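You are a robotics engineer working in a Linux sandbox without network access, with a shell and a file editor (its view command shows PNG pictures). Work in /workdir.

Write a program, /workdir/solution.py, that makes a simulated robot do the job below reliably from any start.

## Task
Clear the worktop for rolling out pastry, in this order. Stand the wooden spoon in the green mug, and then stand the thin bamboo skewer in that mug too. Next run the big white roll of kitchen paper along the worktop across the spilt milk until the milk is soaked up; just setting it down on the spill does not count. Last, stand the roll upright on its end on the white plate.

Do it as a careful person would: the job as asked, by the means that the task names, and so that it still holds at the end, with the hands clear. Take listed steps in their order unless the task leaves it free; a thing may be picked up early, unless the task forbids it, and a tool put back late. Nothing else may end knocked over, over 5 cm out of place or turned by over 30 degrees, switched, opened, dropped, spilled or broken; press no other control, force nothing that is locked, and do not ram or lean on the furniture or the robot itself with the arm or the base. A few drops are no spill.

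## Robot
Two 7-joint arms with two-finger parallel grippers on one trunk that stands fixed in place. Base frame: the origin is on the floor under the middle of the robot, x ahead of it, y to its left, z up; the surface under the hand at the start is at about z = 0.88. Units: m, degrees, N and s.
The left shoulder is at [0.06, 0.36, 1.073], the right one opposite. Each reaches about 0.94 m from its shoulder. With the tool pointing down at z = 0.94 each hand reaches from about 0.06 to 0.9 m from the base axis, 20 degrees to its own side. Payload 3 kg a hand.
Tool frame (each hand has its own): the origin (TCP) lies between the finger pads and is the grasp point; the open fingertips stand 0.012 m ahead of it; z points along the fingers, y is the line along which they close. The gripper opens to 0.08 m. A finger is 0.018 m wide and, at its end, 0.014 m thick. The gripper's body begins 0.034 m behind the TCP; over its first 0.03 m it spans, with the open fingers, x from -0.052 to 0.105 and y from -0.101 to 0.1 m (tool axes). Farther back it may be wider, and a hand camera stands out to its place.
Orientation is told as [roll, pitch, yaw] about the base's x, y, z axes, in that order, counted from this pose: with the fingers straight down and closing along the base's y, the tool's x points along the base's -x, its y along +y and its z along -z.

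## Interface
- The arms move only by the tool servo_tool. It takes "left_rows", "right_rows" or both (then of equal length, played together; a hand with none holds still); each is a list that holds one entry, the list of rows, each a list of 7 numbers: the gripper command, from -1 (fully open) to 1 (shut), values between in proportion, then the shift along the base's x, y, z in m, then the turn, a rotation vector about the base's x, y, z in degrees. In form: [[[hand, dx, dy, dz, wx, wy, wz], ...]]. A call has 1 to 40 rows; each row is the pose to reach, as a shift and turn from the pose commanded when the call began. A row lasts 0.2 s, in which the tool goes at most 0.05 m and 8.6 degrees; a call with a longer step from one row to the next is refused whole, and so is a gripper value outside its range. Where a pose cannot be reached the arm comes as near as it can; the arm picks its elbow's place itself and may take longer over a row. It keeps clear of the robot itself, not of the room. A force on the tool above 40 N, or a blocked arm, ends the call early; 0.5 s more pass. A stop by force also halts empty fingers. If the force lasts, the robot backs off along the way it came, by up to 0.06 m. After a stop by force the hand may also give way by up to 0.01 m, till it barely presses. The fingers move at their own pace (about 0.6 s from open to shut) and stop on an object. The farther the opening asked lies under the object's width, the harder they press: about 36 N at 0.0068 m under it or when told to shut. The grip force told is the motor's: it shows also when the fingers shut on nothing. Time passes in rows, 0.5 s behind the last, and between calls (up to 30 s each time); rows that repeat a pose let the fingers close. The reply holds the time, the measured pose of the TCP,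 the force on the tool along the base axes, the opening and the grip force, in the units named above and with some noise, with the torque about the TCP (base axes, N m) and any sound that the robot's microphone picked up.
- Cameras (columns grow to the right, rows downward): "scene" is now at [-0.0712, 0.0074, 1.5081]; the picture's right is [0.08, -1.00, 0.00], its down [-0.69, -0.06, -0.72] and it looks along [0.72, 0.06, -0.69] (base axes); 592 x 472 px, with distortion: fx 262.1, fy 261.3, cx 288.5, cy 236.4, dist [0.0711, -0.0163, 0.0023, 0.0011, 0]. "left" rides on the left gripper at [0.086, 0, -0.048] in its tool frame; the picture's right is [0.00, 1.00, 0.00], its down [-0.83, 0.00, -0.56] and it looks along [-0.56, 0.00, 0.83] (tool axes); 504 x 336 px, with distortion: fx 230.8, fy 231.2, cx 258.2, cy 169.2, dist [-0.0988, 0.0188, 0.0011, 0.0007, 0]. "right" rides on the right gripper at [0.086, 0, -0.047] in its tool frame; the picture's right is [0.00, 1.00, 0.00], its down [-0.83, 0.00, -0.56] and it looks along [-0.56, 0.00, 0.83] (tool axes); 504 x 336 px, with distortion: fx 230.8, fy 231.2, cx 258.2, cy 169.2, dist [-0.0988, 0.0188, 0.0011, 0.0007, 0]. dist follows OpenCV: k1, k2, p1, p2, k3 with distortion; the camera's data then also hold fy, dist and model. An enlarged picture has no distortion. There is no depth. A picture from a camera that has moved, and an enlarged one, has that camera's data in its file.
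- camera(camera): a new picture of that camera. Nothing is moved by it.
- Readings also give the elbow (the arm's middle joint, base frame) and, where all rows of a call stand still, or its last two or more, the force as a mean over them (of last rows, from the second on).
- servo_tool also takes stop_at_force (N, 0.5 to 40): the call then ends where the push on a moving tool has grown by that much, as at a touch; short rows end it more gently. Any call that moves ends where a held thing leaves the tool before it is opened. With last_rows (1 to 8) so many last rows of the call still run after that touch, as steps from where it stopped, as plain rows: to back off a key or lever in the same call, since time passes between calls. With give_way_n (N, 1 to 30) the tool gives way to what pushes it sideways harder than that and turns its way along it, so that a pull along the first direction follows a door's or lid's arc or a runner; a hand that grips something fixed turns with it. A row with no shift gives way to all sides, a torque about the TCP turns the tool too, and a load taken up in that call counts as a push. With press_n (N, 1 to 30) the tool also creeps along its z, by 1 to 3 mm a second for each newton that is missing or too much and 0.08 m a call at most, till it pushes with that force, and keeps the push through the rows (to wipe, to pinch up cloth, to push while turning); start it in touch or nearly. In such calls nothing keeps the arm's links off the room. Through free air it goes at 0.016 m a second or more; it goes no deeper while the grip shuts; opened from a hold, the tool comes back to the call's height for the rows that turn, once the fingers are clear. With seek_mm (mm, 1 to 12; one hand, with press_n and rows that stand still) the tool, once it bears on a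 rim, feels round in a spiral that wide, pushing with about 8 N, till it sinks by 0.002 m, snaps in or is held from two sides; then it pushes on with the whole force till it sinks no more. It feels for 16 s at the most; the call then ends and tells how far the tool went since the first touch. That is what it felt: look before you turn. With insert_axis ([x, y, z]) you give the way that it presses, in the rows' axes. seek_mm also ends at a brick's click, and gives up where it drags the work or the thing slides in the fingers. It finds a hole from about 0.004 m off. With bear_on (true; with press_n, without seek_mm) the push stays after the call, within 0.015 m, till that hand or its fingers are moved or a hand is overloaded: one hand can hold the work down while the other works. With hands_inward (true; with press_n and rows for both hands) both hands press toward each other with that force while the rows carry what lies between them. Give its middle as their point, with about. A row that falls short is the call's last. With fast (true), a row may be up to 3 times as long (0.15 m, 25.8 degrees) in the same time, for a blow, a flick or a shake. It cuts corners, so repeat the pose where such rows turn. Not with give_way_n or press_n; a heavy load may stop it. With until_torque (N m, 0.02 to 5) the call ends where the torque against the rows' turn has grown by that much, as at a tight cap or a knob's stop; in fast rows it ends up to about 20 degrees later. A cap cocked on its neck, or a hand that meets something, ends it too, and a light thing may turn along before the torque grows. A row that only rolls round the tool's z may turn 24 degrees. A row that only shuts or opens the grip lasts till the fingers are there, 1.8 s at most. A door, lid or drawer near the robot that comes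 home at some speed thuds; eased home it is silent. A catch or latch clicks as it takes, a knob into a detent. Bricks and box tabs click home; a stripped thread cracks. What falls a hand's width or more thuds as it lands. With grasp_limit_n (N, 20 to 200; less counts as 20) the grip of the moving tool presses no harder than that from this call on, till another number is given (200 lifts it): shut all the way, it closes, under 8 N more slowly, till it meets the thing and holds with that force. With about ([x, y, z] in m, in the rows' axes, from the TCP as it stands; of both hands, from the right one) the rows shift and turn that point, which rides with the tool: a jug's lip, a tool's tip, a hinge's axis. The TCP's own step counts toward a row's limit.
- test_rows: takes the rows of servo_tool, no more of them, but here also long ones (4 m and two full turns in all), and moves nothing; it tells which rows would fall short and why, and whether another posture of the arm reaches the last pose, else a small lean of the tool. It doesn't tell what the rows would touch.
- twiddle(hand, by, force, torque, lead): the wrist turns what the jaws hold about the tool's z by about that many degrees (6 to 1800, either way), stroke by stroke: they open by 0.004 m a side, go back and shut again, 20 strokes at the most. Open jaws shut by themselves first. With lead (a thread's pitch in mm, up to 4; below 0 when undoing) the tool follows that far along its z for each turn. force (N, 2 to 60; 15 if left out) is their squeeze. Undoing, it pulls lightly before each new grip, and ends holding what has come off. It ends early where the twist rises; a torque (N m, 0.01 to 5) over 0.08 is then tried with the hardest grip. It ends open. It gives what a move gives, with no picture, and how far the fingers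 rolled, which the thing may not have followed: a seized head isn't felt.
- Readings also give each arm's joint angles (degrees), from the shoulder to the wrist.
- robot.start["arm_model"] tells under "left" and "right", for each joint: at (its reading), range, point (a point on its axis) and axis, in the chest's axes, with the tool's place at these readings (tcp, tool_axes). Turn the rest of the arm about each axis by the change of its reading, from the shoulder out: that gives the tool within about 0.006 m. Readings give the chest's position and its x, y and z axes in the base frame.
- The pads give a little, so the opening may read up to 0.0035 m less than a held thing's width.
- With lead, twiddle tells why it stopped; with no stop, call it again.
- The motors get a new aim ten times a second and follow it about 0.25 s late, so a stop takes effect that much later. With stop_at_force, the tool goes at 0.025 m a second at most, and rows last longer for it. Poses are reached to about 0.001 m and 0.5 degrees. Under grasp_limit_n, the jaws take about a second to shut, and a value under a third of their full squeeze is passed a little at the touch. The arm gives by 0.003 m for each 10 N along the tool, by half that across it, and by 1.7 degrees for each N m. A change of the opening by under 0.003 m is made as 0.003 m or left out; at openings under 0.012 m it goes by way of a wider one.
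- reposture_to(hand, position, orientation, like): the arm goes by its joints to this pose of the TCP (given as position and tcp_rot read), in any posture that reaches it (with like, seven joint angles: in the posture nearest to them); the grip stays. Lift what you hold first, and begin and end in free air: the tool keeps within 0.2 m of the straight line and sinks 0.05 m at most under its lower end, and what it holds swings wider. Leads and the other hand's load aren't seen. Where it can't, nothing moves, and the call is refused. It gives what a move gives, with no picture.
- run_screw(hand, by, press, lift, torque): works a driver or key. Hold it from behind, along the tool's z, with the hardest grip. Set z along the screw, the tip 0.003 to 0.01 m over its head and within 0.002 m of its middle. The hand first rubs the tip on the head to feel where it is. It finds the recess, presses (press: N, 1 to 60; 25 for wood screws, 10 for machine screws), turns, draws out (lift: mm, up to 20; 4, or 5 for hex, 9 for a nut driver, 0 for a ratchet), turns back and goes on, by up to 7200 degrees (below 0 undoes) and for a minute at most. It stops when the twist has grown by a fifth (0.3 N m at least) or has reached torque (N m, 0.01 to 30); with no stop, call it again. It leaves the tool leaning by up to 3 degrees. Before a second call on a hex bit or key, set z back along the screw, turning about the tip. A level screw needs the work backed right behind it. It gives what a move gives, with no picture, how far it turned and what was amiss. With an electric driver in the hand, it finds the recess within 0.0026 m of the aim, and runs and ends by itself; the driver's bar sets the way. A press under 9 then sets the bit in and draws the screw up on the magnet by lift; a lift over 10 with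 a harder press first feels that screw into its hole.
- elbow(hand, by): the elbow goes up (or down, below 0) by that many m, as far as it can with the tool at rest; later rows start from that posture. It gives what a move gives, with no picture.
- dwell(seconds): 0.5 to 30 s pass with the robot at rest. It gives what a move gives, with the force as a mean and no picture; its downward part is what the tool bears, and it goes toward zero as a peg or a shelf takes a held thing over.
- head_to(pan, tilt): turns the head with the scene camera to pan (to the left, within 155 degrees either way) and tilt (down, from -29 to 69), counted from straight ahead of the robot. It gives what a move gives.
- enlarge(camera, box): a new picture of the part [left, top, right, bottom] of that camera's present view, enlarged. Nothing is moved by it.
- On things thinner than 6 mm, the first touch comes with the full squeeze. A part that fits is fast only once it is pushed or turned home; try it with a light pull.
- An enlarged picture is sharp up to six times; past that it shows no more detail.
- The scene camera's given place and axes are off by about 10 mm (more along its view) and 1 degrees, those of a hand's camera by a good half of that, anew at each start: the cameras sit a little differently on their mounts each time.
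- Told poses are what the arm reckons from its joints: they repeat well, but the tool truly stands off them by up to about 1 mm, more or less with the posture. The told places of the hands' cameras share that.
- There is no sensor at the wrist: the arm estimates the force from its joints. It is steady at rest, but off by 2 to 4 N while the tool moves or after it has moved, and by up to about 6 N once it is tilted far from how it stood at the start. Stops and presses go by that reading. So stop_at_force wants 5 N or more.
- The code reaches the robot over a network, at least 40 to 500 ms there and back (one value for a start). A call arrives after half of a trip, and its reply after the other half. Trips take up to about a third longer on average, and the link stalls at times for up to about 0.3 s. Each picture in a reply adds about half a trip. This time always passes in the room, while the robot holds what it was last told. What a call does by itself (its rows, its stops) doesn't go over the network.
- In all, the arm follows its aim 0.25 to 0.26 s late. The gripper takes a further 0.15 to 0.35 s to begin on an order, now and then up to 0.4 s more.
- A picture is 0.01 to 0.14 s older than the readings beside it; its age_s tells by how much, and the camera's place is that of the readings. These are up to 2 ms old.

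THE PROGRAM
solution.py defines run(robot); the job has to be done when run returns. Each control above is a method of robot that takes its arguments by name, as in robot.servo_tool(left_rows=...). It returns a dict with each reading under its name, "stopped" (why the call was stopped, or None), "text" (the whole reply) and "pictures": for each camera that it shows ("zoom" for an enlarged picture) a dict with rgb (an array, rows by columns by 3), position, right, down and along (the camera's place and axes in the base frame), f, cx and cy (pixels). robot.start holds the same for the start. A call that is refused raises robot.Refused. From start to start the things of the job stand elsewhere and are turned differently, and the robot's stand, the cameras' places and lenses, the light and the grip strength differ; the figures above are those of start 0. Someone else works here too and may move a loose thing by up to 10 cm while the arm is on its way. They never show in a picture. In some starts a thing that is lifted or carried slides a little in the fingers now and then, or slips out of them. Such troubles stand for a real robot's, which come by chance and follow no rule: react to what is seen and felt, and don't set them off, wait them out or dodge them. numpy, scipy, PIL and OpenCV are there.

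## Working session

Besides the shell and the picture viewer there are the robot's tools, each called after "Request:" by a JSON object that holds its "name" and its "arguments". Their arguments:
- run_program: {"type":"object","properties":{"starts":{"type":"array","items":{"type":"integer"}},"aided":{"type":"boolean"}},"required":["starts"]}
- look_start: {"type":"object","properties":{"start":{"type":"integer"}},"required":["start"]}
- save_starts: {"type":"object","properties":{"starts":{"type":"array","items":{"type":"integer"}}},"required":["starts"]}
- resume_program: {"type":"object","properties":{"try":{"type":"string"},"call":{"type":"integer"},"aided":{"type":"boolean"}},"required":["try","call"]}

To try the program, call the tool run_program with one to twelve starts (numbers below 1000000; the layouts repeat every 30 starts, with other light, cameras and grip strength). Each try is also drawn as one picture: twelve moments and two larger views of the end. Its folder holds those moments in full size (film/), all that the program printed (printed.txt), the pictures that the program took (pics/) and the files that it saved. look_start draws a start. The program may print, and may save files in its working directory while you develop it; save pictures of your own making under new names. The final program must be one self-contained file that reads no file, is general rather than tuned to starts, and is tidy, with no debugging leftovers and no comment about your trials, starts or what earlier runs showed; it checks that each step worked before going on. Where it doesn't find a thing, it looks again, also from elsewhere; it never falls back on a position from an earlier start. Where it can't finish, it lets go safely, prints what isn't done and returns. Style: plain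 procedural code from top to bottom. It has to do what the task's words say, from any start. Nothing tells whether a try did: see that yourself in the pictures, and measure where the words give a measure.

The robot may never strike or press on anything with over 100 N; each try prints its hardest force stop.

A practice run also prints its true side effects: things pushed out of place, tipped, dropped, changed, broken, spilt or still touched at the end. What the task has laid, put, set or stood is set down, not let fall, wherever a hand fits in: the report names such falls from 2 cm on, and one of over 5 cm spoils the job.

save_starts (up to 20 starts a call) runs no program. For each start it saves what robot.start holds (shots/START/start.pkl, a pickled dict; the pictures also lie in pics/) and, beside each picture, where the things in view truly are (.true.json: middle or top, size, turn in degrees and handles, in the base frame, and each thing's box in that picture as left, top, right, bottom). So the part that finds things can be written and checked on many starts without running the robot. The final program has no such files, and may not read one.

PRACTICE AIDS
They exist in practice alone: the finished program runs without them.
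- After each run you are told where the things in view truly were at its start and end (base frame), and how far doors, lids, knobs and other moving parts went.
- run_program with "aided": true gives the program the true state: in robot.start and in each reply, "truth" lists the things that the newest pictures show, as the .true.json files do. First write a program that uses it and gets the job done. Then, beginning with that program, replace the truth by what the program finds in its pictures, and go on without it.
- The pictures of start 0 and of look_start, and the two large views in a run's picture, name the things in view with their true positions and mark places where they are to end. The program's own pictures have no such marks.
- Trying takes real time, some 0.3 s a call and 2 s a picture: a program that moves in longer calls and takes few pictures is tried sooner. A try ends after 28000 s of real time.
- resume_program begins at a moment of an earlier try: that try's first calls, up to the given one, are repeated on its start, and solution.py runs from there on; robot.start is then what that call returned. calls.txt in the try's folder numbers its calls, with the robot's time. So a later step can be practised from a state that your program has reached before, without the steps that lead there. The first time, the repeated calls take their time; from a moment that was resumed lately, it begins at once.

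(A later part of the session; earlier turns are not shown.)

```bash
cd /workdir && cat src/f_stand.py src/h_run.py
```

```text
# ---------------------------------------------------------------- standing the spoon and the skewer in the mug

GRIP_AT = {"spoon": 0.224, "skewer": 0.165}                  # from the foot
GRIP_WIDTH = {"spoon": (0.006, 0.018), "skewer": (0.0012, 0.006)}


def holding_stick(thing):
    return GRIP_WIDTH[thing][0] < opening("left") < GRIP_WIDTH[thing][1]


def tall_things(points):
    """How far the points are, seen from above, from the roll, the mug and a spoon standing in it."""
    room = np.minimum(apart(points, S["roll"]) - ROLL_RADIUS, apart(points, S["mug"]) - MUG_RADIUS)
    if "spoon" in S["standing"]:
        room = np.minimum(room, off_segment(points, *(at(S["mug"], 0) + S["standing"]["spoon"])))
    return room


def plan_grasp(thing):
    """Grasp point and tool axes for the lying stick, with the camera over the end that will be on top."""
    options = []
    for top, foot in [S[thing]] if thing == "spoon" else [S[thing], S[thing][::-1]]:
        yaw = azimuth(foot - top)
        for nearer in (0, 0.012, 0.024):
            point = foot - (GRIP_AT[thing] - nearer) * heading(yaw)
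            turned = twist("left", point, yaw)
            facing = wrist(yaw + np.clip(turned, -184, 148) - turned)
            if thing == "spoon":        # leaning back lifts the far side of the gripper over the utensils there
                facing = turn(np.cross(point - SHOULDER["left"], UP), 8) @ facing
            body = point + level_grid((-0.06, 0.115, -0.11, 0.11), 0, 0.006) @ facing.T
            cost = (on_map(S["clutter"], body).mean() * 20 + (tall_things(body) < 0.01).mean() * 60 + 10 * nearer
                    + 5 * (point[0] < S["edge"] + 0.012) + 5 * (spare_reach("left", at(point, TOP), facing) < 0)
                    + on_map(grow(S["milk"], 5), point) + abs(np.clip(turned, -170, 120) - turned) / 30 + abs(turned - 90) / 900)
            options.append((cost, at(point, TOP), facing))
    return min(options, key=lambda option: option[0])[1:]


def locate_lying(thing):
    """Look anew for the lying stick, first near its last place. True if it was found."""
    middle = S[thing].mean(0)
    found = find_lying([snap("left"), closeup(middle, 0.22)], thing, around(middle, 0.28))
    if found is None:
        found = search(lambda pics: find_lying(pics, thing))
    log("lying", thing, found)  #DBG
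    if found is not None:
        S[thing] = found
    return found is not None


def pick_stick(thing):
    """Take the stick up from the worktop with the left hand, looking again from above it and just before gripping."""
    set_fingers("left", 0.036)
    point, facing = plan_grasp(thing)
    travel("left", point + 0.12 * UP, facing)
    for _ in range(6):
        if not locate_lying(thing):
            return False
        point, facing = plan_grasp(thing)
        position, rotation = pose("left")
        if apart(position, point) > 0.03 or rotation[:, 0] @ facing[:, 0] < 0.95 or position[2] > TOP + 0.15:
            travel("left", point + 0.12 * UP, facing)
            continue
        move("left", (point + 0.08 * UP, facing), (point + 0.035 * UP, facing), step=0.012)
        ends = find_lying([snap("left")], thing, around(point, 0.26), 0.45)
        log("low look", ends)  #DBG
        if ends is not None and min(apart(ends, S[thing]).max(), apart(ends[::-1], S[thing]).max()) < 0.014:
            break
        move("left", (point + 0.12 * UP, facing), step=0.015)
    else:
        return False
    if thing == "spoon":
        move("left", (point + 0.0165 * UP, facing), step=0.003, stop_at_force=8)
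    else:
        move("left", (point + 0.016 * UP, facing), step=0.004, stop_at_force=8)
        move("left", (point + 0.009 * UP, facing), step=0.002, stop_at_force=5)
    set_fingers("left", 0)
    return holding_stick(thing) and shift("left", 0.03 * UP, step=0.01) and holding_stick(thing)


def approach_yaw(thing):
    """The yaw in which the level hand comes to the mug: from the front left, clear of the roll and of the spoon."""
    options = []
    for aside in range(20, 80, 5):
        yaw = azimuth(S["mug"] - SHOULDER["left"]) - aside + 180
        facing = wrist(yaw, 90)
        body = S["mug"] + level_grid((0.06, 0.3, -0.11, 0.11), 0, 0.01) @ turn(UP, yaw).T
        tight = max(0, 0.04 - tall_things(body[apart(body, S["mug"]) > 0.09]).min())
        leaning = at(S["mug"], TOP + GRIP_AT[thing] + 0.07) - (0.03 if thing == "spoon" else 0) * heading(yaw)
        options.append((abs(aside - 42) / 1000 + 3 * tight + 5 * max(0, -spare_reach("left", leaning, facing)), yaw))
    return min(options)[1]


def measure_held(thing):
    """Look at the stick in the left hand and note how it sits in the fingers."""
    position, rotation = pose("left")
    pics = [closeup([position, position - LENGTH[thing] * rotation[:, 0]], 0.07)]
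    held = find_held(pics, thing, position, rotation)
    if held is None:
        held = find_held([snap("right")], thing, position, rotation)
    log("held", thing, held)  #DBG
    if held is not None:
        S["held"] = held
    return held is not None


def stick_pose(foot, yaw, lean=0):
    """The tool pose that puts the held stick's foot there, with the stick upright or leaning away from the hand."""
    offset, way = S["held"]
    facing = wrist(yaw, 90 - lean + np.degrees(np.arctan2(way[2], way[0])))
    return foot - facing @ offset, facing


def raise_stick(thing, yaw):
    """Bring the held stick over the free front strip of the worktop, turn it about its middle and raise it upright."""
    position, rotation = pose("left")
    S["held"] = np.array([-GRIP_AT[thing], 0, 0.01]), np.array([1.0, 0, 0])
    middle = np.array([S["edge"] + 0.115, np.clip(position[1], 0.42, 0.48), TOP + 0.13])
    first = azimuth(rotation[:, 1]) - 90
    swing = twist("left", middle, 90) - twist("left", position, first)
    turning = [(middle - 0.45 * GRIP_AT[thing] * heading(angle), wrist(angle))
               for angle in first + np.linspace(0, swing, int(abs(swing) / 20) + 2)]
    place = at(middle - 0.45 * GRIP_AT[thing] * heading(90), middle[2])
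    if not move("left", (drawn_in("left", at(position, middle[2]), rotation), rotation), *turning, (place, wrist(90))):
        return False
    raise_elbow("left")
    rising = [(at(place, max(place[2], TOP + 0.09 + GRIP_AT[thing] * np.sin(np.radians(pitch)))),
               wrist(90 + wrap(yaw - 90) * pitch / 90, pitch)) for pitch in (30, 60, 90)]
    return move("left", *rising) and holding_stick(thing)


def entry_spot(thing):
    """Where the foot goes down into the mug, from the mug's axis: the skewer takes the widest gap beside the spoon."""
    if thing == "spoon":
        return np.zeros(3)
    spots = level_grid(around((0, 0), MUG_INNER), 0, 0.001).reshape(-1, 3)
    foot, top = S["standing"]["spoon"]
    room = MUG_INNER - apart(spots, (0, 0))
    for along in np.arange(0, 0.2, 0.005):
        width = max(0.007, 0.023 * np.sqrt(max(0, 1 - ((along - 0.038) / 0.038) ** 2)))
        room = np.minimum(room, apart(spots, foot + along * unit(top - foot)) - width)
    return spots[(room - 0.03 * spots[:, 0]).argmax()]


def held_foot():
    position, rotation = pose("left")
    return position + rotation @ S["held"][0]


def bring_over_mug(thing):
    """Hold the stick upright with its foot just over the mug's mouth, and see that it is there."""
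    for _ in range(5):
        position, facing = stick_pose(S["mug"] + entry_spot(thing) + 0.035 * UP, approach_yaw(thing))
        here, rotation = pose("left")
        if not move("left", (at(here, max(here[2], position[2])), rotation), (position, facing), step=0.02):
            return False
        if not (holding_stick(thing) and locate("mug", ["right"]) and measure_held(thing)):
            return False
        if np.linalg.norm(held_foot() - (S["mug"] + entry_spot(thing) + 0.035 * UP)) < 0.012:
            return True
    return False


def lower_into_mug(thing):
    """Stand the held stick on the mug's floor and lean it toward where it will rest. False if it is not there."""
    if not (raise_stick(thing, approach_yaw(thing)) and locate("mug", ["right"])):
        return False
    measure_held(thing)
    for _ in range(3):
        if not bring_over_mug(thing):
            return False
        mug, spot, yaw = S["mug"], S["mug"] + entry_spot(thing), approach_yaw(thing)
        move("left", stick_pose(spot + 0.02 * UP, yaw), step=0.008)
        entered = move("left", stick_pose(spot - 0.03 * UP, yaw), step=0.005, stop_at_force=7)
        if entered and locate("mug", ["right"]) and apart(S["mug"], mug) < 0.008:
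            if thing == "spoon":
                foot = at(spot + 0.02 * heading(yaw), MUG_FLOOR)
                if move("left", stick_pose(spot - 0.06 * UP, yaw), stick_pose(foot + 0.008 * UP, yaw, 24), step=0.005, stop_at_force=9):
                    move("left", stick_pose(foot - 0.004 * UP, yaw, 24), step=0.002, stop_at_force=5)
            else:
                foot = at(spot, MUG_FLOOR + 0.003)
                move("left", stick_pose(foot, yaw), stick_pose(foot, yaw, 7), step=0.005, stop_at_force=9)
            log("foot", held_foot() - at(S["mug"], MUG_FLOOR))  #DBG
            if holding_stick(thing) and held_foot()[2] < MUG_FLOOR + 0.018:
                return True
        if not holding_stick(thing):
            return False
        move("left", stick_pose(spot - 0.05 * UP, yaw), stick_pose(spot + 0.04 * UP, yaw), step=0.008)
        measure_held(thing)
    return False


def back_away():
    """Open the left hand and draw it back from the stick."""
    set_fingers("left", 0.04)
    rotation = pose("left")[1]
    shift("left", -0.11 * rotation[:, 2] + 0.01 * UP, step=0.015)


def stands_in_mug(thing):
    """Look whether the stick stands in the mug, and note how (from the mug's axis)."""
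    pics = [closeup(S["mug"] + 0.05 * UP, 0.19), snap("left"), snap("right")]
    keep("stand_%s_%d" % (thing, S["now"]["time"]), (pics, S["mug"], S["mount"], S["tint"]))  #DBG
    ends = find_standing(pics, thing, S["mug"])
    log("stands", thing, None if ends is None else ends - at(S["mug"], 0))  #DBG
    if ends is not None:
        S["standing"][thing] = ends - at(S["mug"], 0)
    return ends is not None


def lay_stick_down(thing):
    """Lay a stick that is still in the hand back on the free part of the worktop."""
    position, rotation = pose("left")
    place = np.array([S["edge"] + 0.1, 0.3, TOP + 0.13])
    if rotation[2, 2] > -0.9:
        height = max(position[2], MUG_RIM + LENGTH[thing])
        move("left", (at(position, height), rotation), (at(place, height), rotation), (at(place, height), wrist(90)))
        position, rotation = place, wrist(90)
    move("left", (at(position, TOP + 0.07), rotation))
    move("left", (at(position, TOP + 0.015), rotation), step=0.004, stop_at_force=6)


def stand_in_mug(thing):
    """Stand the spoon or the skewer in the mug; if it gets away, find it and take it up again."""
    for _ in range(6):
        picked = pick_stick(thing)
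        placed = picked and lower_into_mug(thing)
        log("attempt", thing, picked, placed)  #DBG
        if holding_stick(thing) and not placed:
            lay_stick_down(thing)
        back_away()
        if picked and locate("mug", ["left", "right"]) and stands_in_mug(thing):
            return True
        park("left")
        if picked and locate("mug", HANDS) and stands_in_mug(thing):
            return True
        if not locate_lying(thing):
            return placed and thing == "skewer"     # let go on the mug's floor and lying nowhere: the spoon hides it
    return False


# ---------------------------------------------------------------- the job

def run(robot):
    S.clear()
    S.update(robot=robot, now=robot.start, standing={}, grip={hand: -1.0 for hand in HANDS},
             mount={camera: np.zeros(6) for camera in CAMERAS},
             tint={camera: np.ones(3, np.float32) for camera in CAMERAS},
             picture={camera: dict(robot.start["pictures"][camera], camera=camera) for camera in CAMERAS})
    steps = [("find the things on the worktop", lambda: survey() or survey()),
             ("stand the spoon in the mug", lambda: stand_in_mug("spoon")),
             ("stand the skewer in the mug", lambda: stand_in_mug("skewer")),
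             ("soak up the milk", lambda: park("left") or soak_up_milk()),
             ("stand the roll on the plate", stand_roll_on_plate)]
    while steps and steps[0][1]():
        log("DONE", steps[0][0])  #DBG
        steps.pop(0)
    undone = [name for name, _ in steps]
    if not undone:
        locate("mug", HANDS)
        undone = [f"keep the {thing} standing in the mug" for thing in LENGTH if not stands_in_mug(thing)]
    print("Not done: " + "; ".join(undone) if undone else "The job is done.")
```

```bash
cd /workdir && cat src/g_roll.py src/d_map.py
```

```text
# ---------------------------------------------------------------- the roll

WALL = 0.0375               # from the roll's axis to the middle of its wall, where the fingers take it
GRIP_DEPTH = 0.026          # of the tool's origin under the roll's top
SOAKS = 0.05                # radius within which the roll's end surely takes up milk
DROPS = 2e-4                # so much milk (m^2) counts as a few drops


def holding_roll(hand):
    return S["grip"][hand] == 1 and 0.02 < opening(hand) < 0.042


def roll_reach(hand, centres, side=None):
    """Spare reach of a hand that holds the roll standing at these places, on the given side or on its own."""
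    toward = (SHOULDER[hand] - centres) * [1, 1, 0]
    side = toward / np.linalg.norm(toward, axis=-1, keepdims=True) if side is None else side
    return spare_reach(hand, (centres + WALL * side) * [1, 1, 0] + (TOP + ROLL_HEIGHT - GRIP_DEPTH) * UP, FINGERS_DOWN)


def take_roll(hand):
    """Grip the roll's wall from above, one finger in its core. Gives the direction from its axis to the hand, or None."""
    for _ in range(5):
        set_fingers(hand, 0.052)
        side = unit(at(SHOULDER[hand] - S["roll"], 0))
        facing = wrist(wrap(2 * azimuth(side) + 180) / 2)
        above = S["roll"] + WALL * side + 0.05 * UP
        if apart(pose(hand)[0], above) > 0.015:
            travel(hand, above, facing)
        before = S["roll"]
        if not locate("roll", [hand], before[2]):
            return None
        if apart(S["roll"], before) > 0.015:
            continue
        grip = S["roll"] + WALL * side
        move(hand, (grip + 0.02 * UP, facing), step=0.01)
        if move(hand, (grip - GRIP_DEPTH * UP, facing), step=0.004, stop_at_force=8):
            set_fingers(hand, 0)
            if holding_roll(hand):
                return side
        release_roll(hand)
    return None


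def release_roll(hand):
    set_fingers(hand, 0.052)
    position, rotation = pose(hand)
    clear = position - (GRIP_DEPTH + 0.02) * rotation[:, 2]
    move(hand, (clear, rotation), step=0.008)
    move(hand, (drawn_in(hand, clear + 0.03 * UP, rotation), rotation), step=0.015)


def roll_room():
    """For each cell of the map, by how much the roll standing there would stay clear of everything."""
    room = cv2.distanceTransform((~S["clutter"]).astype(np.uint8), cv2.DIST_L2, 5) * MAP_STEP
    room = np.minimum(room, apart(MAP, S["mug"]) - MUG_RADIUS)
    room = np.minimum(room, off_segment(MAP, S["mug"], S["mug"] + 0.07 * S["handle"]) - 0.009)
    room = np.minimum(room, apart(MAP, S["plate"]) - PLATE_RADIUS)
    for thing, ends in S["standing"].items():
        room = np.minimum(room, off_segment(MAP, *(at(S["mug"], 0) + ends)) - (0.01 if thing == "spoon" else -0.01))
    return np.minimum(room - ROLL_RADIUS - 0.007, MAP[..., 0] - S["edge"] - 0.05)


def straight_runs(room, start):
    """The places to which the roll can slide in a straight line."""
    goals = MAP[::2, ::2][(room > 0)[::2, ::2] & (apart(MAP[::2, ::2], start) < 0.4)]
    between = start + (goals - start)[:, None] * np.linspace(0, 1, 40)[None, :, None]
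    return goals[on_map(room, between).min(1) > min(0, on_map(room, start)) - 0.002]


def plan_strokes(hand, side):
    """Corners of a path over all the milk that this hand can get at, ending where both hands reach the roll."""
    room = np.minimum(roll_room(), roll_reach(hand, MAP, side))
    path, milk = [at(S["roll"], TOP)], MAP[S["milk"]]
    for _ in range(14):
        goals = straight_runs(room, path[-1])
        if len(milk) == 0 or len(goals) == 0:
            break
        goals = goals[apart(goals, milk.mean(0)) < apart(milk, milk.mean(0)).max() + SOAKS]
        covered = np.array([off_segment(milk, path[-1], goal) < SOAKS for goal in goals]).reshape(len(goals), len(milk))
        if not covered.any():
            break
        best = (covered.sum(1) / (apart(goals, path[-1]) + 0.25)).argmax()
        path.append(goals[best])
        milk = milk[~covered[best]]
    rest = np.array([S["edge"] + 0.08, MAP[S["spill"]][:, 1].min() - 0.05, TOP])
    for _ in range(3):
        goals = straight_runs(room, path[-1])
        if len(goals):
            short = sum(np.maximum(0, 0.02 - roll_reach(either, goals)) for either in HANDS)
            goal = goals[(apart(goals, rest) + 10 * short + 3 * np.maximum(0, 0.02 - on_map(room, goals))).argmin()]
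            if apart(goal, path[-1]) > 0.015:
                path.append(goal)
    return path[1:], len(MAP[S["milk"]]) - len(milk)


def wipe(hand):
    """Take the roll, run it along the worktop over the milk within this hand's reach and leave it standing."""
    side = take_roll(hand)
    if side is None:
        return False
    locate("mug", [other for other in HANDS if other != hand])
    path = plan_strokes(hand, side)[0]
    log("path", hand, np.array(path)[:, :2].tolist() if path else None)  #DBG
    shift(hand, 0.003 * UP, step=0.002)
    shift(hand, -0.008 * UP, step=0.002, stop_at_force=5)
    for corner in path:
        position, rotation = pose(hand)
        if not (holding_roll(hand) and move(hand, (at(corner + WALL * side, position[2]), rotation), step=0.014, level=True)):
            break
    S["roll"] = at(pose(hand)[0] - WALL * side, S["roll"][2])
    release_roll(hand)
    park(hand)
    return locate("roll", HANDS)


def look_at_milk():
    """Note what is left of the milk; a cell that no picture shows stays as it was unless the roll stands on it."""
    spill = MAP[S["spill"]]
    milky, shown = milky_cells([closeup(spill[::20], 0.03), snap("left"), snap("right")])
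    S["milk"] = S["spill"] & np.where(shown, milky, S["milk"] & (apart(MAP, S["roll"]) > SOAKS))
    log("milk left cm2", S["milk"].sum() * MAP_STEP ** 2 * 1e4, "unseen", (S["milk"] & ~shown).sum())  #DBG
    return S["milk"].sum() * MAP_STEP ** 2


def soak_up_milk():
    """Wipe, with whichever hand gets at more of the milk, until no more than a few drops are left."""
    for _ in range(7):
        if not (locate("roll", HANDS) and locate("plate", ["right"])):
            return False
        merit = {}
        for hand in HANDS:
            if roll_reach(hand, S["roll"]) > 0.012:
                merit[hand] = plan_strokes(hand, unit(at(SHOULDER[hand] - S["roll"], 0)))[1]
        hand = max(merit, key=merit.get) if merit else max(HANDS, key=lambda either: roll_reach(either, S["roll"]))
        log("merit", merit)  #DBG
        if len(merit) == 2 and merit[hand] == 0:
            break
        if not wipe(hand):
            return False
        if look_at_milk() < DROPS:
            return True
    return look_at_milk() < 3 * DROPS


def roll_on_plate():
    top = PLATE_WELL + ROLL_HEIGHT
    return locate("plate", ["right"]) and locate("roll", HANDS, top) and apart(S["roll"], S["plate"]) < 0.025


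def roll_pose(foot, side, upright, lean):
    """The tool pose that holds the roll with the middle of its lower end there, its top leaning toward the hand."""
    tilt = turn(np.cross(UP, side), lean)
    lift = ROLL_RADIUS * np.sin(np.radians(lean))
    return foot + lift * UP + tilt @ (WALL * side + (ROLL_HEIGHT - GRIP_DEPTH) * UP), tilt @ upright


def stand_roll_on_plate():
    """Carry the roll to the plate and set it down in the middle."""
    for _ in range(4):
        hand = max(HANDS, key=lambda either: roll_reach(either, S["plate"]))
        if roll_reach(hand, S["roll"]) < -0.005 and not wipe(max(HANDS, key=lambda either: roll_reach(either, S["roll"]))):
            return False
        side = take_roll(hand)
        if side is None:
            return False
        upright, height = pose(hand)[1], PLATE_RIM + 0.018
        lean = 0
        while lean < 12 and spare_reach(hand, *roll_pose(at(S["plate"], height), side, upright, lean)) < 0:
            lean += 1
        carried = move(hand, roll_pose(at(S["roll"], height), side, upright, 0), step=0.01)
        for _ in range(3):
            target = S["plate"]
            carried = carried and move(hand, roll_pose(at(target, height), side, upright, lean), step=0.015)
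            if not (carried and holding_roll(hand) and locate("plate")) or apart(S["plate"], target) < 0.008:
                break
        if holding_roll(hand):
            shift(hand, -0.05 * UP, step=0.003, stop_at_force=5)
        S["roll"] = at(pose(hand)[0] - WALL * side, PLATE_WELL + ROLL_HEIGHT)
        release_roll(hand)
        park(hand)
        if roll_on_plate():
            return True
        if apart(S["roll"], S["plate"]) > PLATE_RADIUS + 0.04 and not locate("roll", HANDS, TOP + ROLL_HEIGHT):
            return False
    return False


# ---------------------------------------------------------------- the worktop from above

MAP_STEP = 0.004
MAP = level_grid(WORK_AREA, TOP, MAP_STEP)


def on_map(layer, points):
    cells = ((np.asarray(points)[..., :2] - MAP[0, 0, :2]) / MAP_STEP).round().astype(int)
    return layer[np.clip(cells[..., 0], 0, MAP.shape[0] - 1), np.clip(cells[..., 1], 0, MAP.shape[1] - 1)]


def off_segment(points, start, end):
    """Level distance of points from a straight stretch."""
    offset, way = points[..., :2] - start[..., :2], end[..., :2] - start[..., :2]
    share = np.clip((offset * way).sum(-1) / np.maximum((way * way).sum(-1), 1e-12), 0, 1)
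    return np.linalg.norm(offset - share[..., None] * way, axis=-1)


def behind(pic, points, top, radius):
    """Which points an upright cylinder hides in a picture."""
    origin = eye(pic)[0]
    share = np.clip((top[2] - points[..., 2:]) / (origin[2] - points[..., 2:]), 0, 1)
    return off_segment(top, points, points + share * (origin - points)) < radius


def worktop_views(pics):
    """Per picture: the map's colours in units of the bare worktop's grey, and the cells in plain sight."""
    colours, plain = [], []
    for pic in pics:
        shown, seen = sample(pic, MAP)
        seen &= ~behind(pic, MAP, S["roll"], ROLL_RADIUS + 0.005) & ~behind(pic, MAP, S["mug"], MUG_RADIUS + 0.004)
        if pic["camera"] != "scene":
            seen &= project(pic, MAP)[..., 1] < pic["cy"] + 0.25 * pic["f"]     # the fingers fill the rest
        colours.append(shown / darkness(pic))
        plain.append(seen)
    return np.array(colours), np.array(plain)


def milky_cells(pics):
    """Cells that look like milk in most pictures that show them, and cells that any picture shows."""
    colours, plain = worktop_views(pics)
    grey = colours.mean(3)
    white = plain & (grey > 3) & (colours[..., 0] - colours[..., 2] < 0.12 * grey)
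    return white.sum(0) > 0.6 * plain.sum(0), plain.any(0)


def find_handle(pics):
    """Level direction of the mug's handle, which is a paler green than its body."""
    angles = np.arange(0, 360, 5)
    bow = ((0.055, 0.076), (0.066, 0.068), (0.072, 0.05), (0.066, 0.032))
    points = np.array([[at(S["mug"], TOP + z) + r * heading(angle) for r, z in bow] for angle in angles])
    votes = np.zeros(len(angles))
    for pic in pics:
        colours, seen = sample(pic, points)
        pale = (colours[..., 1] > 1.12 * colours[..., ::2].max(2) + 3) & ~is_green(colours)
        votes += (pale & seen).sum(1) ** 2
    return heading(angles[(votes + np.roll(votes, 1) + np.roll(votes, -1)).argmax()])


def map_worktop(pics):
    """Note the front edge, the spilt milk and the things that stand in the way."""
    colours, plain = worktop_views([pic for pic in pics if eye(pic)[0][0] > 0.5])
    bare = (plain & (colours.mean(3) < 2.2)).sum(0) > 0.55 * plain.sum(0)
    middle = plain.any(0) & (np.abs(MAP[..., 1] - 0.15) < 0.5)
    front = ((bare & middle).sum(1) - 0.4 * middle.sum(1))[MAP[:, 0, 0] < 0.72]
    S["edge"] = MAP[np.cumsum(front).argmin() + 1, 0, 0]

    milky = milky_cells(pics)[0] & (MAP[..., 0] > S["edge"]) & (apart(MAP, S["plate"]) > PLATE_RADIUS + 0.01)
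    count, labels = cv2.connectedComponents(milky.astype(np.uint8))
    sizes = np.bincount(labels[milky & (MAP[..., 0] < 0.9) & (np.abs(MAP[..., 1] - 0.1) < 0.4)], minlength=count)
    S["milk"] = milky & (labels == sizes.argmax())
    S["spill"] = grow(S["milk"], 4)

    known = grow(S["milk"], 2) | (MAP[..., 0] < S["edge"] + 0.015)
    for thing, radius in (("mug", 0.085), ("roll", ROLL_RADIUS + 0.015), ("plate", PLATE_RADIUS + 0.02)):
        known |= apart(MAP, S[thing]) < radius
    for thing, radius in (("spoon", 0.035), ("skewer", 0.012)):
        known |= off_segment(MAP, *S[thing]) < radius
    colours, plain = worktop_views(pics)
    S["clutter"] = ((plain & (colours.mean(3) > 1.8)).sum(0) > 0.75 * plain.sum(0)) & (plain.sum(0) > 2) & ~known
    S["handle"] = find_handle(pics)
    return S["milk"].sum() * MAP_STEP ** 2 > 0.002
```

```bash
cd /workdir && cat src/b_vision.py src/c_sticks.py
```

```text
# ---------------------------------------------------------------- pictures

def eye(pic, mount=None):
    """Place and axes of a picture's camera, corrected for the error of its mount."""
    mount = S["mount"][pic["camera"]] if mount is None else mount
    axes = np.array([pic["right"], pic["down"], pic["along"]])
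    return pic["position"] + mount[:3] @ axes, Rotation.from_rotvec(mount[3:]).as_matrix() @ axes


def project(pic, points):
    origin, axes = eye(pic)
    d = (np.asarray(points, float) - origin) @ axes.T
    depth = np.maximum(d[..., 2], 1e-3)
    x, y = d[..., 0] / depth, d[..., 1] / depth
    r2 = x * x + y * y
    if pic.get("dist") is not None:
        k1, k2, p1, p2, k3 = pic["dist"]
        s = 1 + r2 * (k1 + r2 * (k2 + r2 * k3))
        x, y = x * s + 2 * p1 * x * y + p2 * (r2 + 2 * x * x), y * s + p1 * (r2 + 2 * y * y) + 2 * p2 * x * y
    uv = np.stack([pic["cx"] + pic["f"] * x, pic["cy"] + pic.get("fy", pic["f"]) * y], -1)
    return np.where(r2[..., None] > 3.2, -99.0, uv)


def sample(pic, grid):
    """White-balanced colours that a picture shows at a grid of points, and which of the points are in view."""
    uv = project(pic, grid).astype(np.float32)
    height, width = pic["rgb"].shape[:2]
    seen = (uv[..., 0] > 1) & (uv[..., 0] < width - 2) & (uv[..., 1] > 1) & (uv[..., 1] < height - 2)
    colours = cv2.remap(pic["rgb"].astype(np.float32), uv[..., 0], uv[..., 1], cv2.INTER_LINEAR,
                        borderMode=cv2.BORDER_REPLICATE)
    return colours / S["tint"][pic["camera"]], seen


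def level_grid(area, z, step):
    x, y = np.meshgrid(np.arange(area[0], area[1], step), np.arange(area[2], area[3], step), indexing="ij")
    return np.stack([x, y, np.full_like(x, z)], -1)


def around(p, reach):
    return p[0] - reach, p[0] + reach, p[1] - reach, p[1] + reach


def blur(image, sigma):
    return cv2.GaussianBlur(image.astype(np.float32), (0, 0), sigma)


def disc(radius):
    return cv2.getStructuringElement(cv2.MORPH_ELLIPSE, (2 * radius + 1, 2 * radius + 1))


def grow(mask, radius):
    return cv2.dilate(mask.astype(np.uint8), disc(radius)) > 0


def opened(image, radius):
    return cv2.morphologyEx(image.astype(np.float32), cv2.MORPH_OPEN, disc(radius))


def darkness(pic):
    """Grey level of the bare worktop in a picture."""
    if "dark" not in pic:
        colours, seen = sample(pic, level_grid((0.6, 0.95, -0.5, 0.7), TOP, 0.008))
        pic["dark"] = float(np.percentile(colours.mean(2)[seen], 35)) if seen.sum() > 300 else 25.0
    return float(np.clip(pic["dark"], 10, 45))


def is_wood(colours):
    r, g, b = np.moveaxis(colours, -1, 0)
    return (r > 1.5 * b + 4) & (r > 45) & (r - g > 0.55 * (g - b)) & (r - g < 1.9 * (g - b))


def is_green(colours):
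    r, g, b = np.moveaxis(colours, -1, 0)
    return (g > 1.5 * r + 3) & (g > 1.3 * b + 3)


# ---------------------------------------------------------------- calibration

def balance_white(pics):
    """Take each camera's colour cast from the white things in the middle of the worktop."""
    grid = level_grid((0.58, 0.85, -0.45, 0.3), TOP, 0.004)
    for camera in CAMERAS:
        white = [np.zeros((0, 3))]
        for pic in pics:
            if pic["camera"] == camera:
                colours, seen = sample(pic, grid)
                grey = colours.mean(2)
                white.append(colours[seen & (grey > 4 * darkness(pic)) & (colours.max(2) < 245)
                                     & (np.ptp(colours, axis=2) < 0.3 * grey)])
        white = np.vstack(white)
        if len(white) > 100:
            S["tint"][camera] = np.median(white / white.mean(1, keepdims=True), 0).astype(np.float32)


def marbling(pic, grid):
    """The pattern of the bare worktop as a picture shows it, and where it shows it."""
    colours, seen = sample(pic, grid)
    grey = blur(colours.mean(2), 0.8)
    origin = eye(pic)[0]
    seen &= ((grid - origin) ** 2).sum(2) / (origin[2] - TOP) / pic["f"] < 0.006
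    bare = seen & ~grow(seen & (grey > 1.9 * darkness(pic) + 9), 3)
    level = np.log(grey + 8)
    detail = level - blur(level * bare, 5) / np.maximum(blur(bare, 5), 1e-3)
    return (np.clip(detail, -0.2, 0.2) * bare).astype(np.float32), bare


def peak_offset(before, peak, after):
    return 0.5 * (before - after) / np.minimum(before - 2 * peak + after, -1e-9)


def match_marbling(pics, span):
    """Pairs of sight lines, in their cameras' axes, that meet at the same patch of the worktop."""
    step, half = 0.002, 20
    grid = level_grid((0.5, 1.05, -0.55, 0.8), TOP, step)
    pattern, bare = zip(*[marbling(pic, grid) for pic in pics])
    cover = [cv2.blur(b.astype(np.float32), (2 * half, 2 * half)) > 0.75 for b in bare]
    wide = half + span
    patches = [(r, c) for r in range(wide, grid.shape[0] - wide, half) for c in range(wide, grid.shape[1] - wide, half)]
    pairs = []
    for i, j in zip(*np.tril_indices(len(pics), -1)):
        here, there = [], []
        for r, c in patches:
            if not (cover[i][r, c] and cover[j][r, c]) or pics[i]["camera"] == pics[j]["camera"] == "scene":
                continue
            fit = cv2.matchTemplate(pattern[j][r - wide:r + wide, c - wide:c + wide],
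                                    pattern[i][r - half:r + half, c - half:c + half], cv2.TM_CCOEFF_NORMED)
            u, v = np.unravel_index(fit.argmax(), fit.shape)
            if fit[u, v] > 0.5 and 0 < u < 2 * span and 0 < v < 2 * span:
                shift = [u - span + peak_offset(*fit[u - 1:u + 2, v]), v - span + peak_offset(*fit[u, v - 1:v + 2]), 0]
                here.append(grid[r, c])
                there.append(grid[r, c] + step * np.array(shift))
        if here:
            pairs.append([(pics[k], (np.array(p) - eye(pics[k])[0]) @ eye(pics[k])[1].T) for k, p in ((i, here), (j, there))])
    return pairs


def mismatch(pairs, mounts):
    """By how much the matched sight lines miss each other on the worktop, with these mount errors."""
    misses = []
    for pair in pairs:
        hits = []
        for pic, lines in pair:
            origin, axes = eye(pic, mounts.reshape(3, 6)[CAMERAS.index(pic["camera"])])
            rays = lines @ axes
            hits.append(origin[:2] + rays[:, :2] * (TOP - origin[2]) / rays[:, 2:])
        misses.append(hits[0] - hits[1])
    return np.vstack(misses)


def calibrate(pics):
    """Find how the cameras sit on their mounts, so that all pictures agree about the worktop's pattern."""
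    spread = np.concatenate([np.repeat([0.006, 0.011], 3) * (1.8 if c == "scene" else 1) for c in CAMERAS])
    for span, slack in ((14, 0.003), (5, 0.0012)):
        pairs = match_marbling(pics, span)
        if not pairs:
            return False
        mounts = np.concatenate([S["mount"][c] for c in CAMERAS])
        for scale in (4 * slack, 2 * slack, slack, slack):
            miss = mismatch(pairs, mounts)
            weight = np.repeat(1 / (1 + (miss ** 2).sum(1) / scale ** 2), 2) / 0.002 ** 2
            slope = np.stack([(mismatch(pairs, mounts + 1e-5 * k) - miss).ravel() / 1e-5 for k in np.eye(18)], 1)
            mounts = mounts - np.linalg.solve(slope.T @ (slope * weight[:, None]) + np.diag(spread ** -2),
                                              slope.T @ (weight * miss.ravel()) + mounts / spread ** 2)
        S["mount"] = dict(zip(CAMERAS, mounts.reshape(3, 6)))
    return (np.linalg.norm(mismatch(pairs, mounts), axis=1) < 0.002).sum() > 150


# ---------------------------------------------------------------- round things

def ring_votes(colours, seen, radius, step):
    """For each cell, the share of a circle round it along which the picture turns darker outward."""
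    level = blur(np.log(colours.mean(2) + 10), 1)
    slopes = np.array(np.gradient(level)) * ~grow(~seen, 2)
    slopes /= np.maximum(np.hypot(*slopes), 0.06)
    n = int(radius / step) + 3
    offsets = np.mgrid[-n:n + 1, -n:n + 1].astype(np.float32)
    distance = np.maximum(np.hypot(*offsets), 1e-6)
    ring = np.exp(-(distance - radius / step) ** 2 / 2)
    return -sum(cv2.filter2D(slopes[k], -1, (ring * offsets[k] / distance / ring.sum()).astype(np.float32),
                             borderType=cv2.BORDER_CONSTANT) for k in (0, 1))


def fit_circle(pic, centre, radius, sign):
    """Centre of the level circle whose edge lies near this one (sign 1: bright inside), and the share of it that shows."""
    spokes = np.array([heading(a) for a in range(0, 360, 5)])
    steps = np.arange(-0.008, 0.0081, 0.0005)
    for _ in range(2):
        colours, seen = sample(pic, centre + spokes[:, None] * (radius + steps)[None, :, None])
        grey = cv2.GaussianBlur(colours.mean(2), (9, 1), 1.6)
        fall = sign * (grey[:, :-6] - grey[:, 6:])
        best = fall.argmax(1)
        rows = np.arange(len(spokes))
        contrast = fall[rows, best] / (grey[rows, best] + grey[rows, best + 6] + 10)
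        clear = (seen.all(1) & (contrast > 0.15) & (best > 0) & (best < fall.shape[1] - 1)) * 1.0
        offset = steps[best + 3]
        model = np.c_[spokes[:, :2], np.ones(len(spokes))]
        fit = np.zeros(3)
        for slack in (0.005, 0.003, 0.002, 0.001, 0.001):
            weight = clear / (1 + ((offset - model @ fit) / slack) ** 2) ** 2
            fit = np.linalg.solve(model.T @ (model * weight[:, None]) + np.diag([0.05, 0.05, 3]), model.T @ (weight * offset))
        centre = centre + at(fit, 0)
    return centre, float((clear * (np.abs(offset - model @ fit) < 0.0015)).mean()) * (abs(fit[2]) < 0.003)


def see_round(pic, thing, z, area):
    """Where one picture shows the mug's rim, the roll's top or the plate's rim at height z, and how surely."""
    step = 0.002
    grid = level_grid(area, z, step)
    colours, seen = sample(pic, grid)
    bright = (seen & (colours.mean(2) > 2.5 * darkness(pic)) & (np.ptp(colours, axis=2) < 0.35 * colours.mean(2))) * 1.0
    if thing == "mug":
        radius, sign = MUG_RADIUS, 1
        votes = ring_votes(colours, seen, radius, step) * np.clip(blur(is_green(colours) & seen, 15) / 0.015, 0, 1)
    elif thing == "roll":
        radius, sign = ROLL_CORE, -1
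        votes = -ring_votes(colours, seen, radius, step) * np.clip(blur(bright, 18) / 0.6, 0, 1)
    else:
        radius, sign = PLATE_RADIUS, 1
        votes = ring_votes(colours, seen, radius, step) * np.clip(blur(bright, 25) / 0.7, 0, 1)
    best = np.unravel_index(votes.argmax(), votes.shape)
    if votes[best] < 0.3:
        return grid[best], 0.0
    return fit_circle(pic, grid[best], radius, sign)


def find_round(pics, thing, z, area=WORK_AREA):
    """The centre on which the pictures agree best, or None."""
    places, weights = [], []
    for pic in pics:
        centre, share = see_round(pic, thing, z, area)
        if share > 0.45:
            sight = eye(pic)[0] - centre
            places.append(centre)
            weights.append(share ** 3 * (sight[2] / (sight @ sight)) ** 0.7)
    if not places:
        return None
    places, weights = np.array(places), np.array(weights)
    agree = apart(places[:, None], places[None]) < 0.008
    chosen = agree[(agree @ weights).argmax()]
    return np.average(places[chosen], axis=0, weights=weights[chosen])


# ---------------------------------------------------------------- the spoon and the skewer in pictures

def stick_marks(pic, colours, seen, thing):
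    """Cells (about a millimetre each) that show the spoon or the skewer, and cells that could show it."""
    warmth = blur(colours[..., 0] - colours[..., 2], 1)
    spoon = seen & is_wood(colours) & (opened(warmth, 3) > darkness(pic))
    if thing == "spoon":
        return spoon, seen
    seen = seen & ~grow(opened(spoon, 4), 2)
    return seen & (warmth - opened(warmth, 5) > 8), seen


def longest_line(marks, length, through=None):
    """Middle and direction of the best marked stretch of this length, in cells."""
    cells = np.argwhere(marks).astype(float)
    size = int(np.hypot(*marks.shape)) + 10
    best = (-1, None, None)
    for angle in np.arange(0, 180, 1.0):
        along, across = heading(angle)[:2], heading(angle + 90)[:2]
        filled = np.zeros((2 * size // 3 + 1, 2 * size // 8 + 1), np.float32)
        filled[((cells @ across + size) / 3).astype(int), ((cells @ along + size) / 8).astype(int)] = 1
        run = cv2.blur(filled, (int(length / 8), 1), borderType=cv2.BORDER_CONSTANT)
        run -= 0.5 * (np.roll(run, 11, 0) + np.roll(run, -11, 0))
        if through is not None:
            run[np.abs(np.arange(len(run)) * 3 + 1.5 - size - through @ across) > 14] = -1
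        i, j = np.unravel_index(run.argmax(), run.shape)
        if run[i, j] > best[0]:
            best = (run[i, j], (i * 3 + 1.5 - size) * across + (j * 8 + 4 - size) * along, along)
    return best[1:]


def see_stick(pic, thing, grid, hidden=False, through=None):
    """The two ends of a stick that lies in the plane of a millimetre grid (a spoon's bowl last), and how much shows."""
    colours, seen = sample(pic, grid)
    marks, seen = stick_marks(pic, colours, seen & ~np.asarray(hidden), thing)
    length = int(LENGTH[thing] * 1000)
    if marks.sum() < 100:
        return None, 0.0
    middle, along = longest_line(marks, length, through)
    cells = np.argwhere(marks).astype(float)
    for band in (30, 27, 27) if thing == "spoon" else (5, 4, 3):
        offsets = cells - middle
        near = cells[(np.abs(offsets @ along) < 0.6 * length) & (np.abs(offsets @ [-along[1], along[0]]) < band)]
        if len(near) < 50:
            return None, 0.0
        along = np.linalg.eigh(np.cov(near.T))[1][:, 1]
        middle = near.mean(0) + along * ((middle - near.mean(0)) @ along)
    steps, sides = np.arange(-length, length + 1), np.arange(-30, 31)
    strip = (middle + steps[:, None, None] * along + sides[None, :, None] * np.array([-along[1], along[0]])).astype(np.float32)
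    marks, seen = [cv2.remap(m.astype(np.uint8), strip[..., 1], strip[..., 0], cv2.INTER_NEAREST) for m in (marks, seen)]
    hit, known = marks[:, 28:33].any(1), seen[:, 26:35].all(1)
    score = np.convolve(np.where(hit, 1.0, -0.5 * known), np.ones(length), "valid")
    first = int(np.flatnonzero(score > score.max() - 0.75).mean())
    ends = middle + np.outer(steps[[first, first + length - 1]], along)
    if thing == "spoon":
        bulge = ((marks.sum(1) - 28.0) * known)[first:first + length]
        if bulge[15:60].sum() > bulge[-60:-15].sum():
            ends = ends[::-1]
    ends = grid[0, 0] + ends[:, :1] * (grid[1, 0] - grid[0, 0]) + ends[:, 1:] * (grid[0, 1] - grid[0, 0])
    return ends, score.max() / length


def find_lying(pics, thing, area=WORK_AREA, least=0.62):
    """The ends of a stick that lies on the worktop, from the picture that shows it best, or None."""
    grid = level_grid(area, TOP + (0.007 if thing == "spoon" else 0.002), 0.001)
    best, merit = None, 0.0
    for pic in pics:
        ends, share = see_stick(pic, thing, grid)
        if share > least:
            sight = unit(eye(pic)[0] - ends.mean(0))
            if share + 0.2 * sight[2] > merit:
                best, merit = ends, share + 0.2 * sight[2]
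    return best


def find_held(pics, thing, position, rotation):
    """Foot and upward direction, in tool axes, of the stick between the pads, or None."""
    down, ahead = np.meshgrid(np.arange(-0.1, 0.33, 0.001), np.arange(-0.2, 0.2, 0.001), indexing="ij")
    grid = position - down[..., None] * rotation[:, 0] + ahead[..., None] * rotation[:, 2]
    best, merit = None, 0.25
    for pic in pics:
        if abs(unit(eye(pic)[0] - position) @ rotation[:, 1]) > 0.3:
            ends, share = see_stick(pic, thing, grid, down < 0.03, np.array([100, 208]))
            if share > merit:
                best, merit = (ends - position) @ rotation, share
    if best is None:
        return None
    foot, top = best[np.argsort(best[:, 0])]
    return (foot, unit(top - foot)) if np.linalg.norm(foot) < LENGTH[thing] + 0.01 else None


def find_standing(pics, thing, mug):
    """Foot and top of a stick that at least two pictures show standing in the mug, or None."""
    spots = level_grid(around((0, 0), MUG_INNER), 0, 0.003)
    room = MUG_INNER - (0.005 if thing == "spoon" else 0)
    feet, mouths = [s[apart(s, (0, 0)) < room] for s in (spots[1::2, 1::2], spots)]
    foot = np.repeat(at(mug, MUG_FLOOR) + feet, len(mouths), 0)
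    way = np.tile(mug + mouths, (len(feet), 1)) - foot
    way /= np.linalg.norm(way, axis=1, keepdims=True)
    points = foot[:, None] + way[:, None] * np.linspace(0.1, LENGTH[thing] - 0.012, 14)[None, :, None]
    scores = []
    for pic in pics:
        origin, axes = eye(pic)
        centre = mug + 0.06 * UP
        offsets = np.moveaxis(np.mgrid[-250:251, -250:251], 0, -1) * 0.001
        marks, seen = stick_marks(pic, *sample(pic, centre + offsets @ axes[:2]), thing)
        evidence = blur(np.where(grow(marks, 1), 1.0, -0.5 * seen), 1.2)
        rays = (points - origin) @ axes.T
        middle = (centre - origin) @ axes.T
        cells = 250 + 1000 * (rays[..., :2] * middle[2] / np.maximum(rays[..., 2:], 1e-3) - middle[:2])
        cells = np.clip(cells, 0, 500).round().astype(int)
        scores.append(evidence[cells[..., 0], cells[..., 1]].mean(1))
    scores = np.sort(scores, 0)
    total = scores.sum(0) + scores[-2]
    best = total > total.max() - 0.05
    log("standing", thing, scores[:, total.argmax()])  #DBG
    if scores[-2, best].mean() < (0.5 if thing == "spoon" else 0.15):
        return None
    return foot[best].mean(0) + np.outer([0, LENGTH[thing]], unit(way[best].mean(0)))
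```

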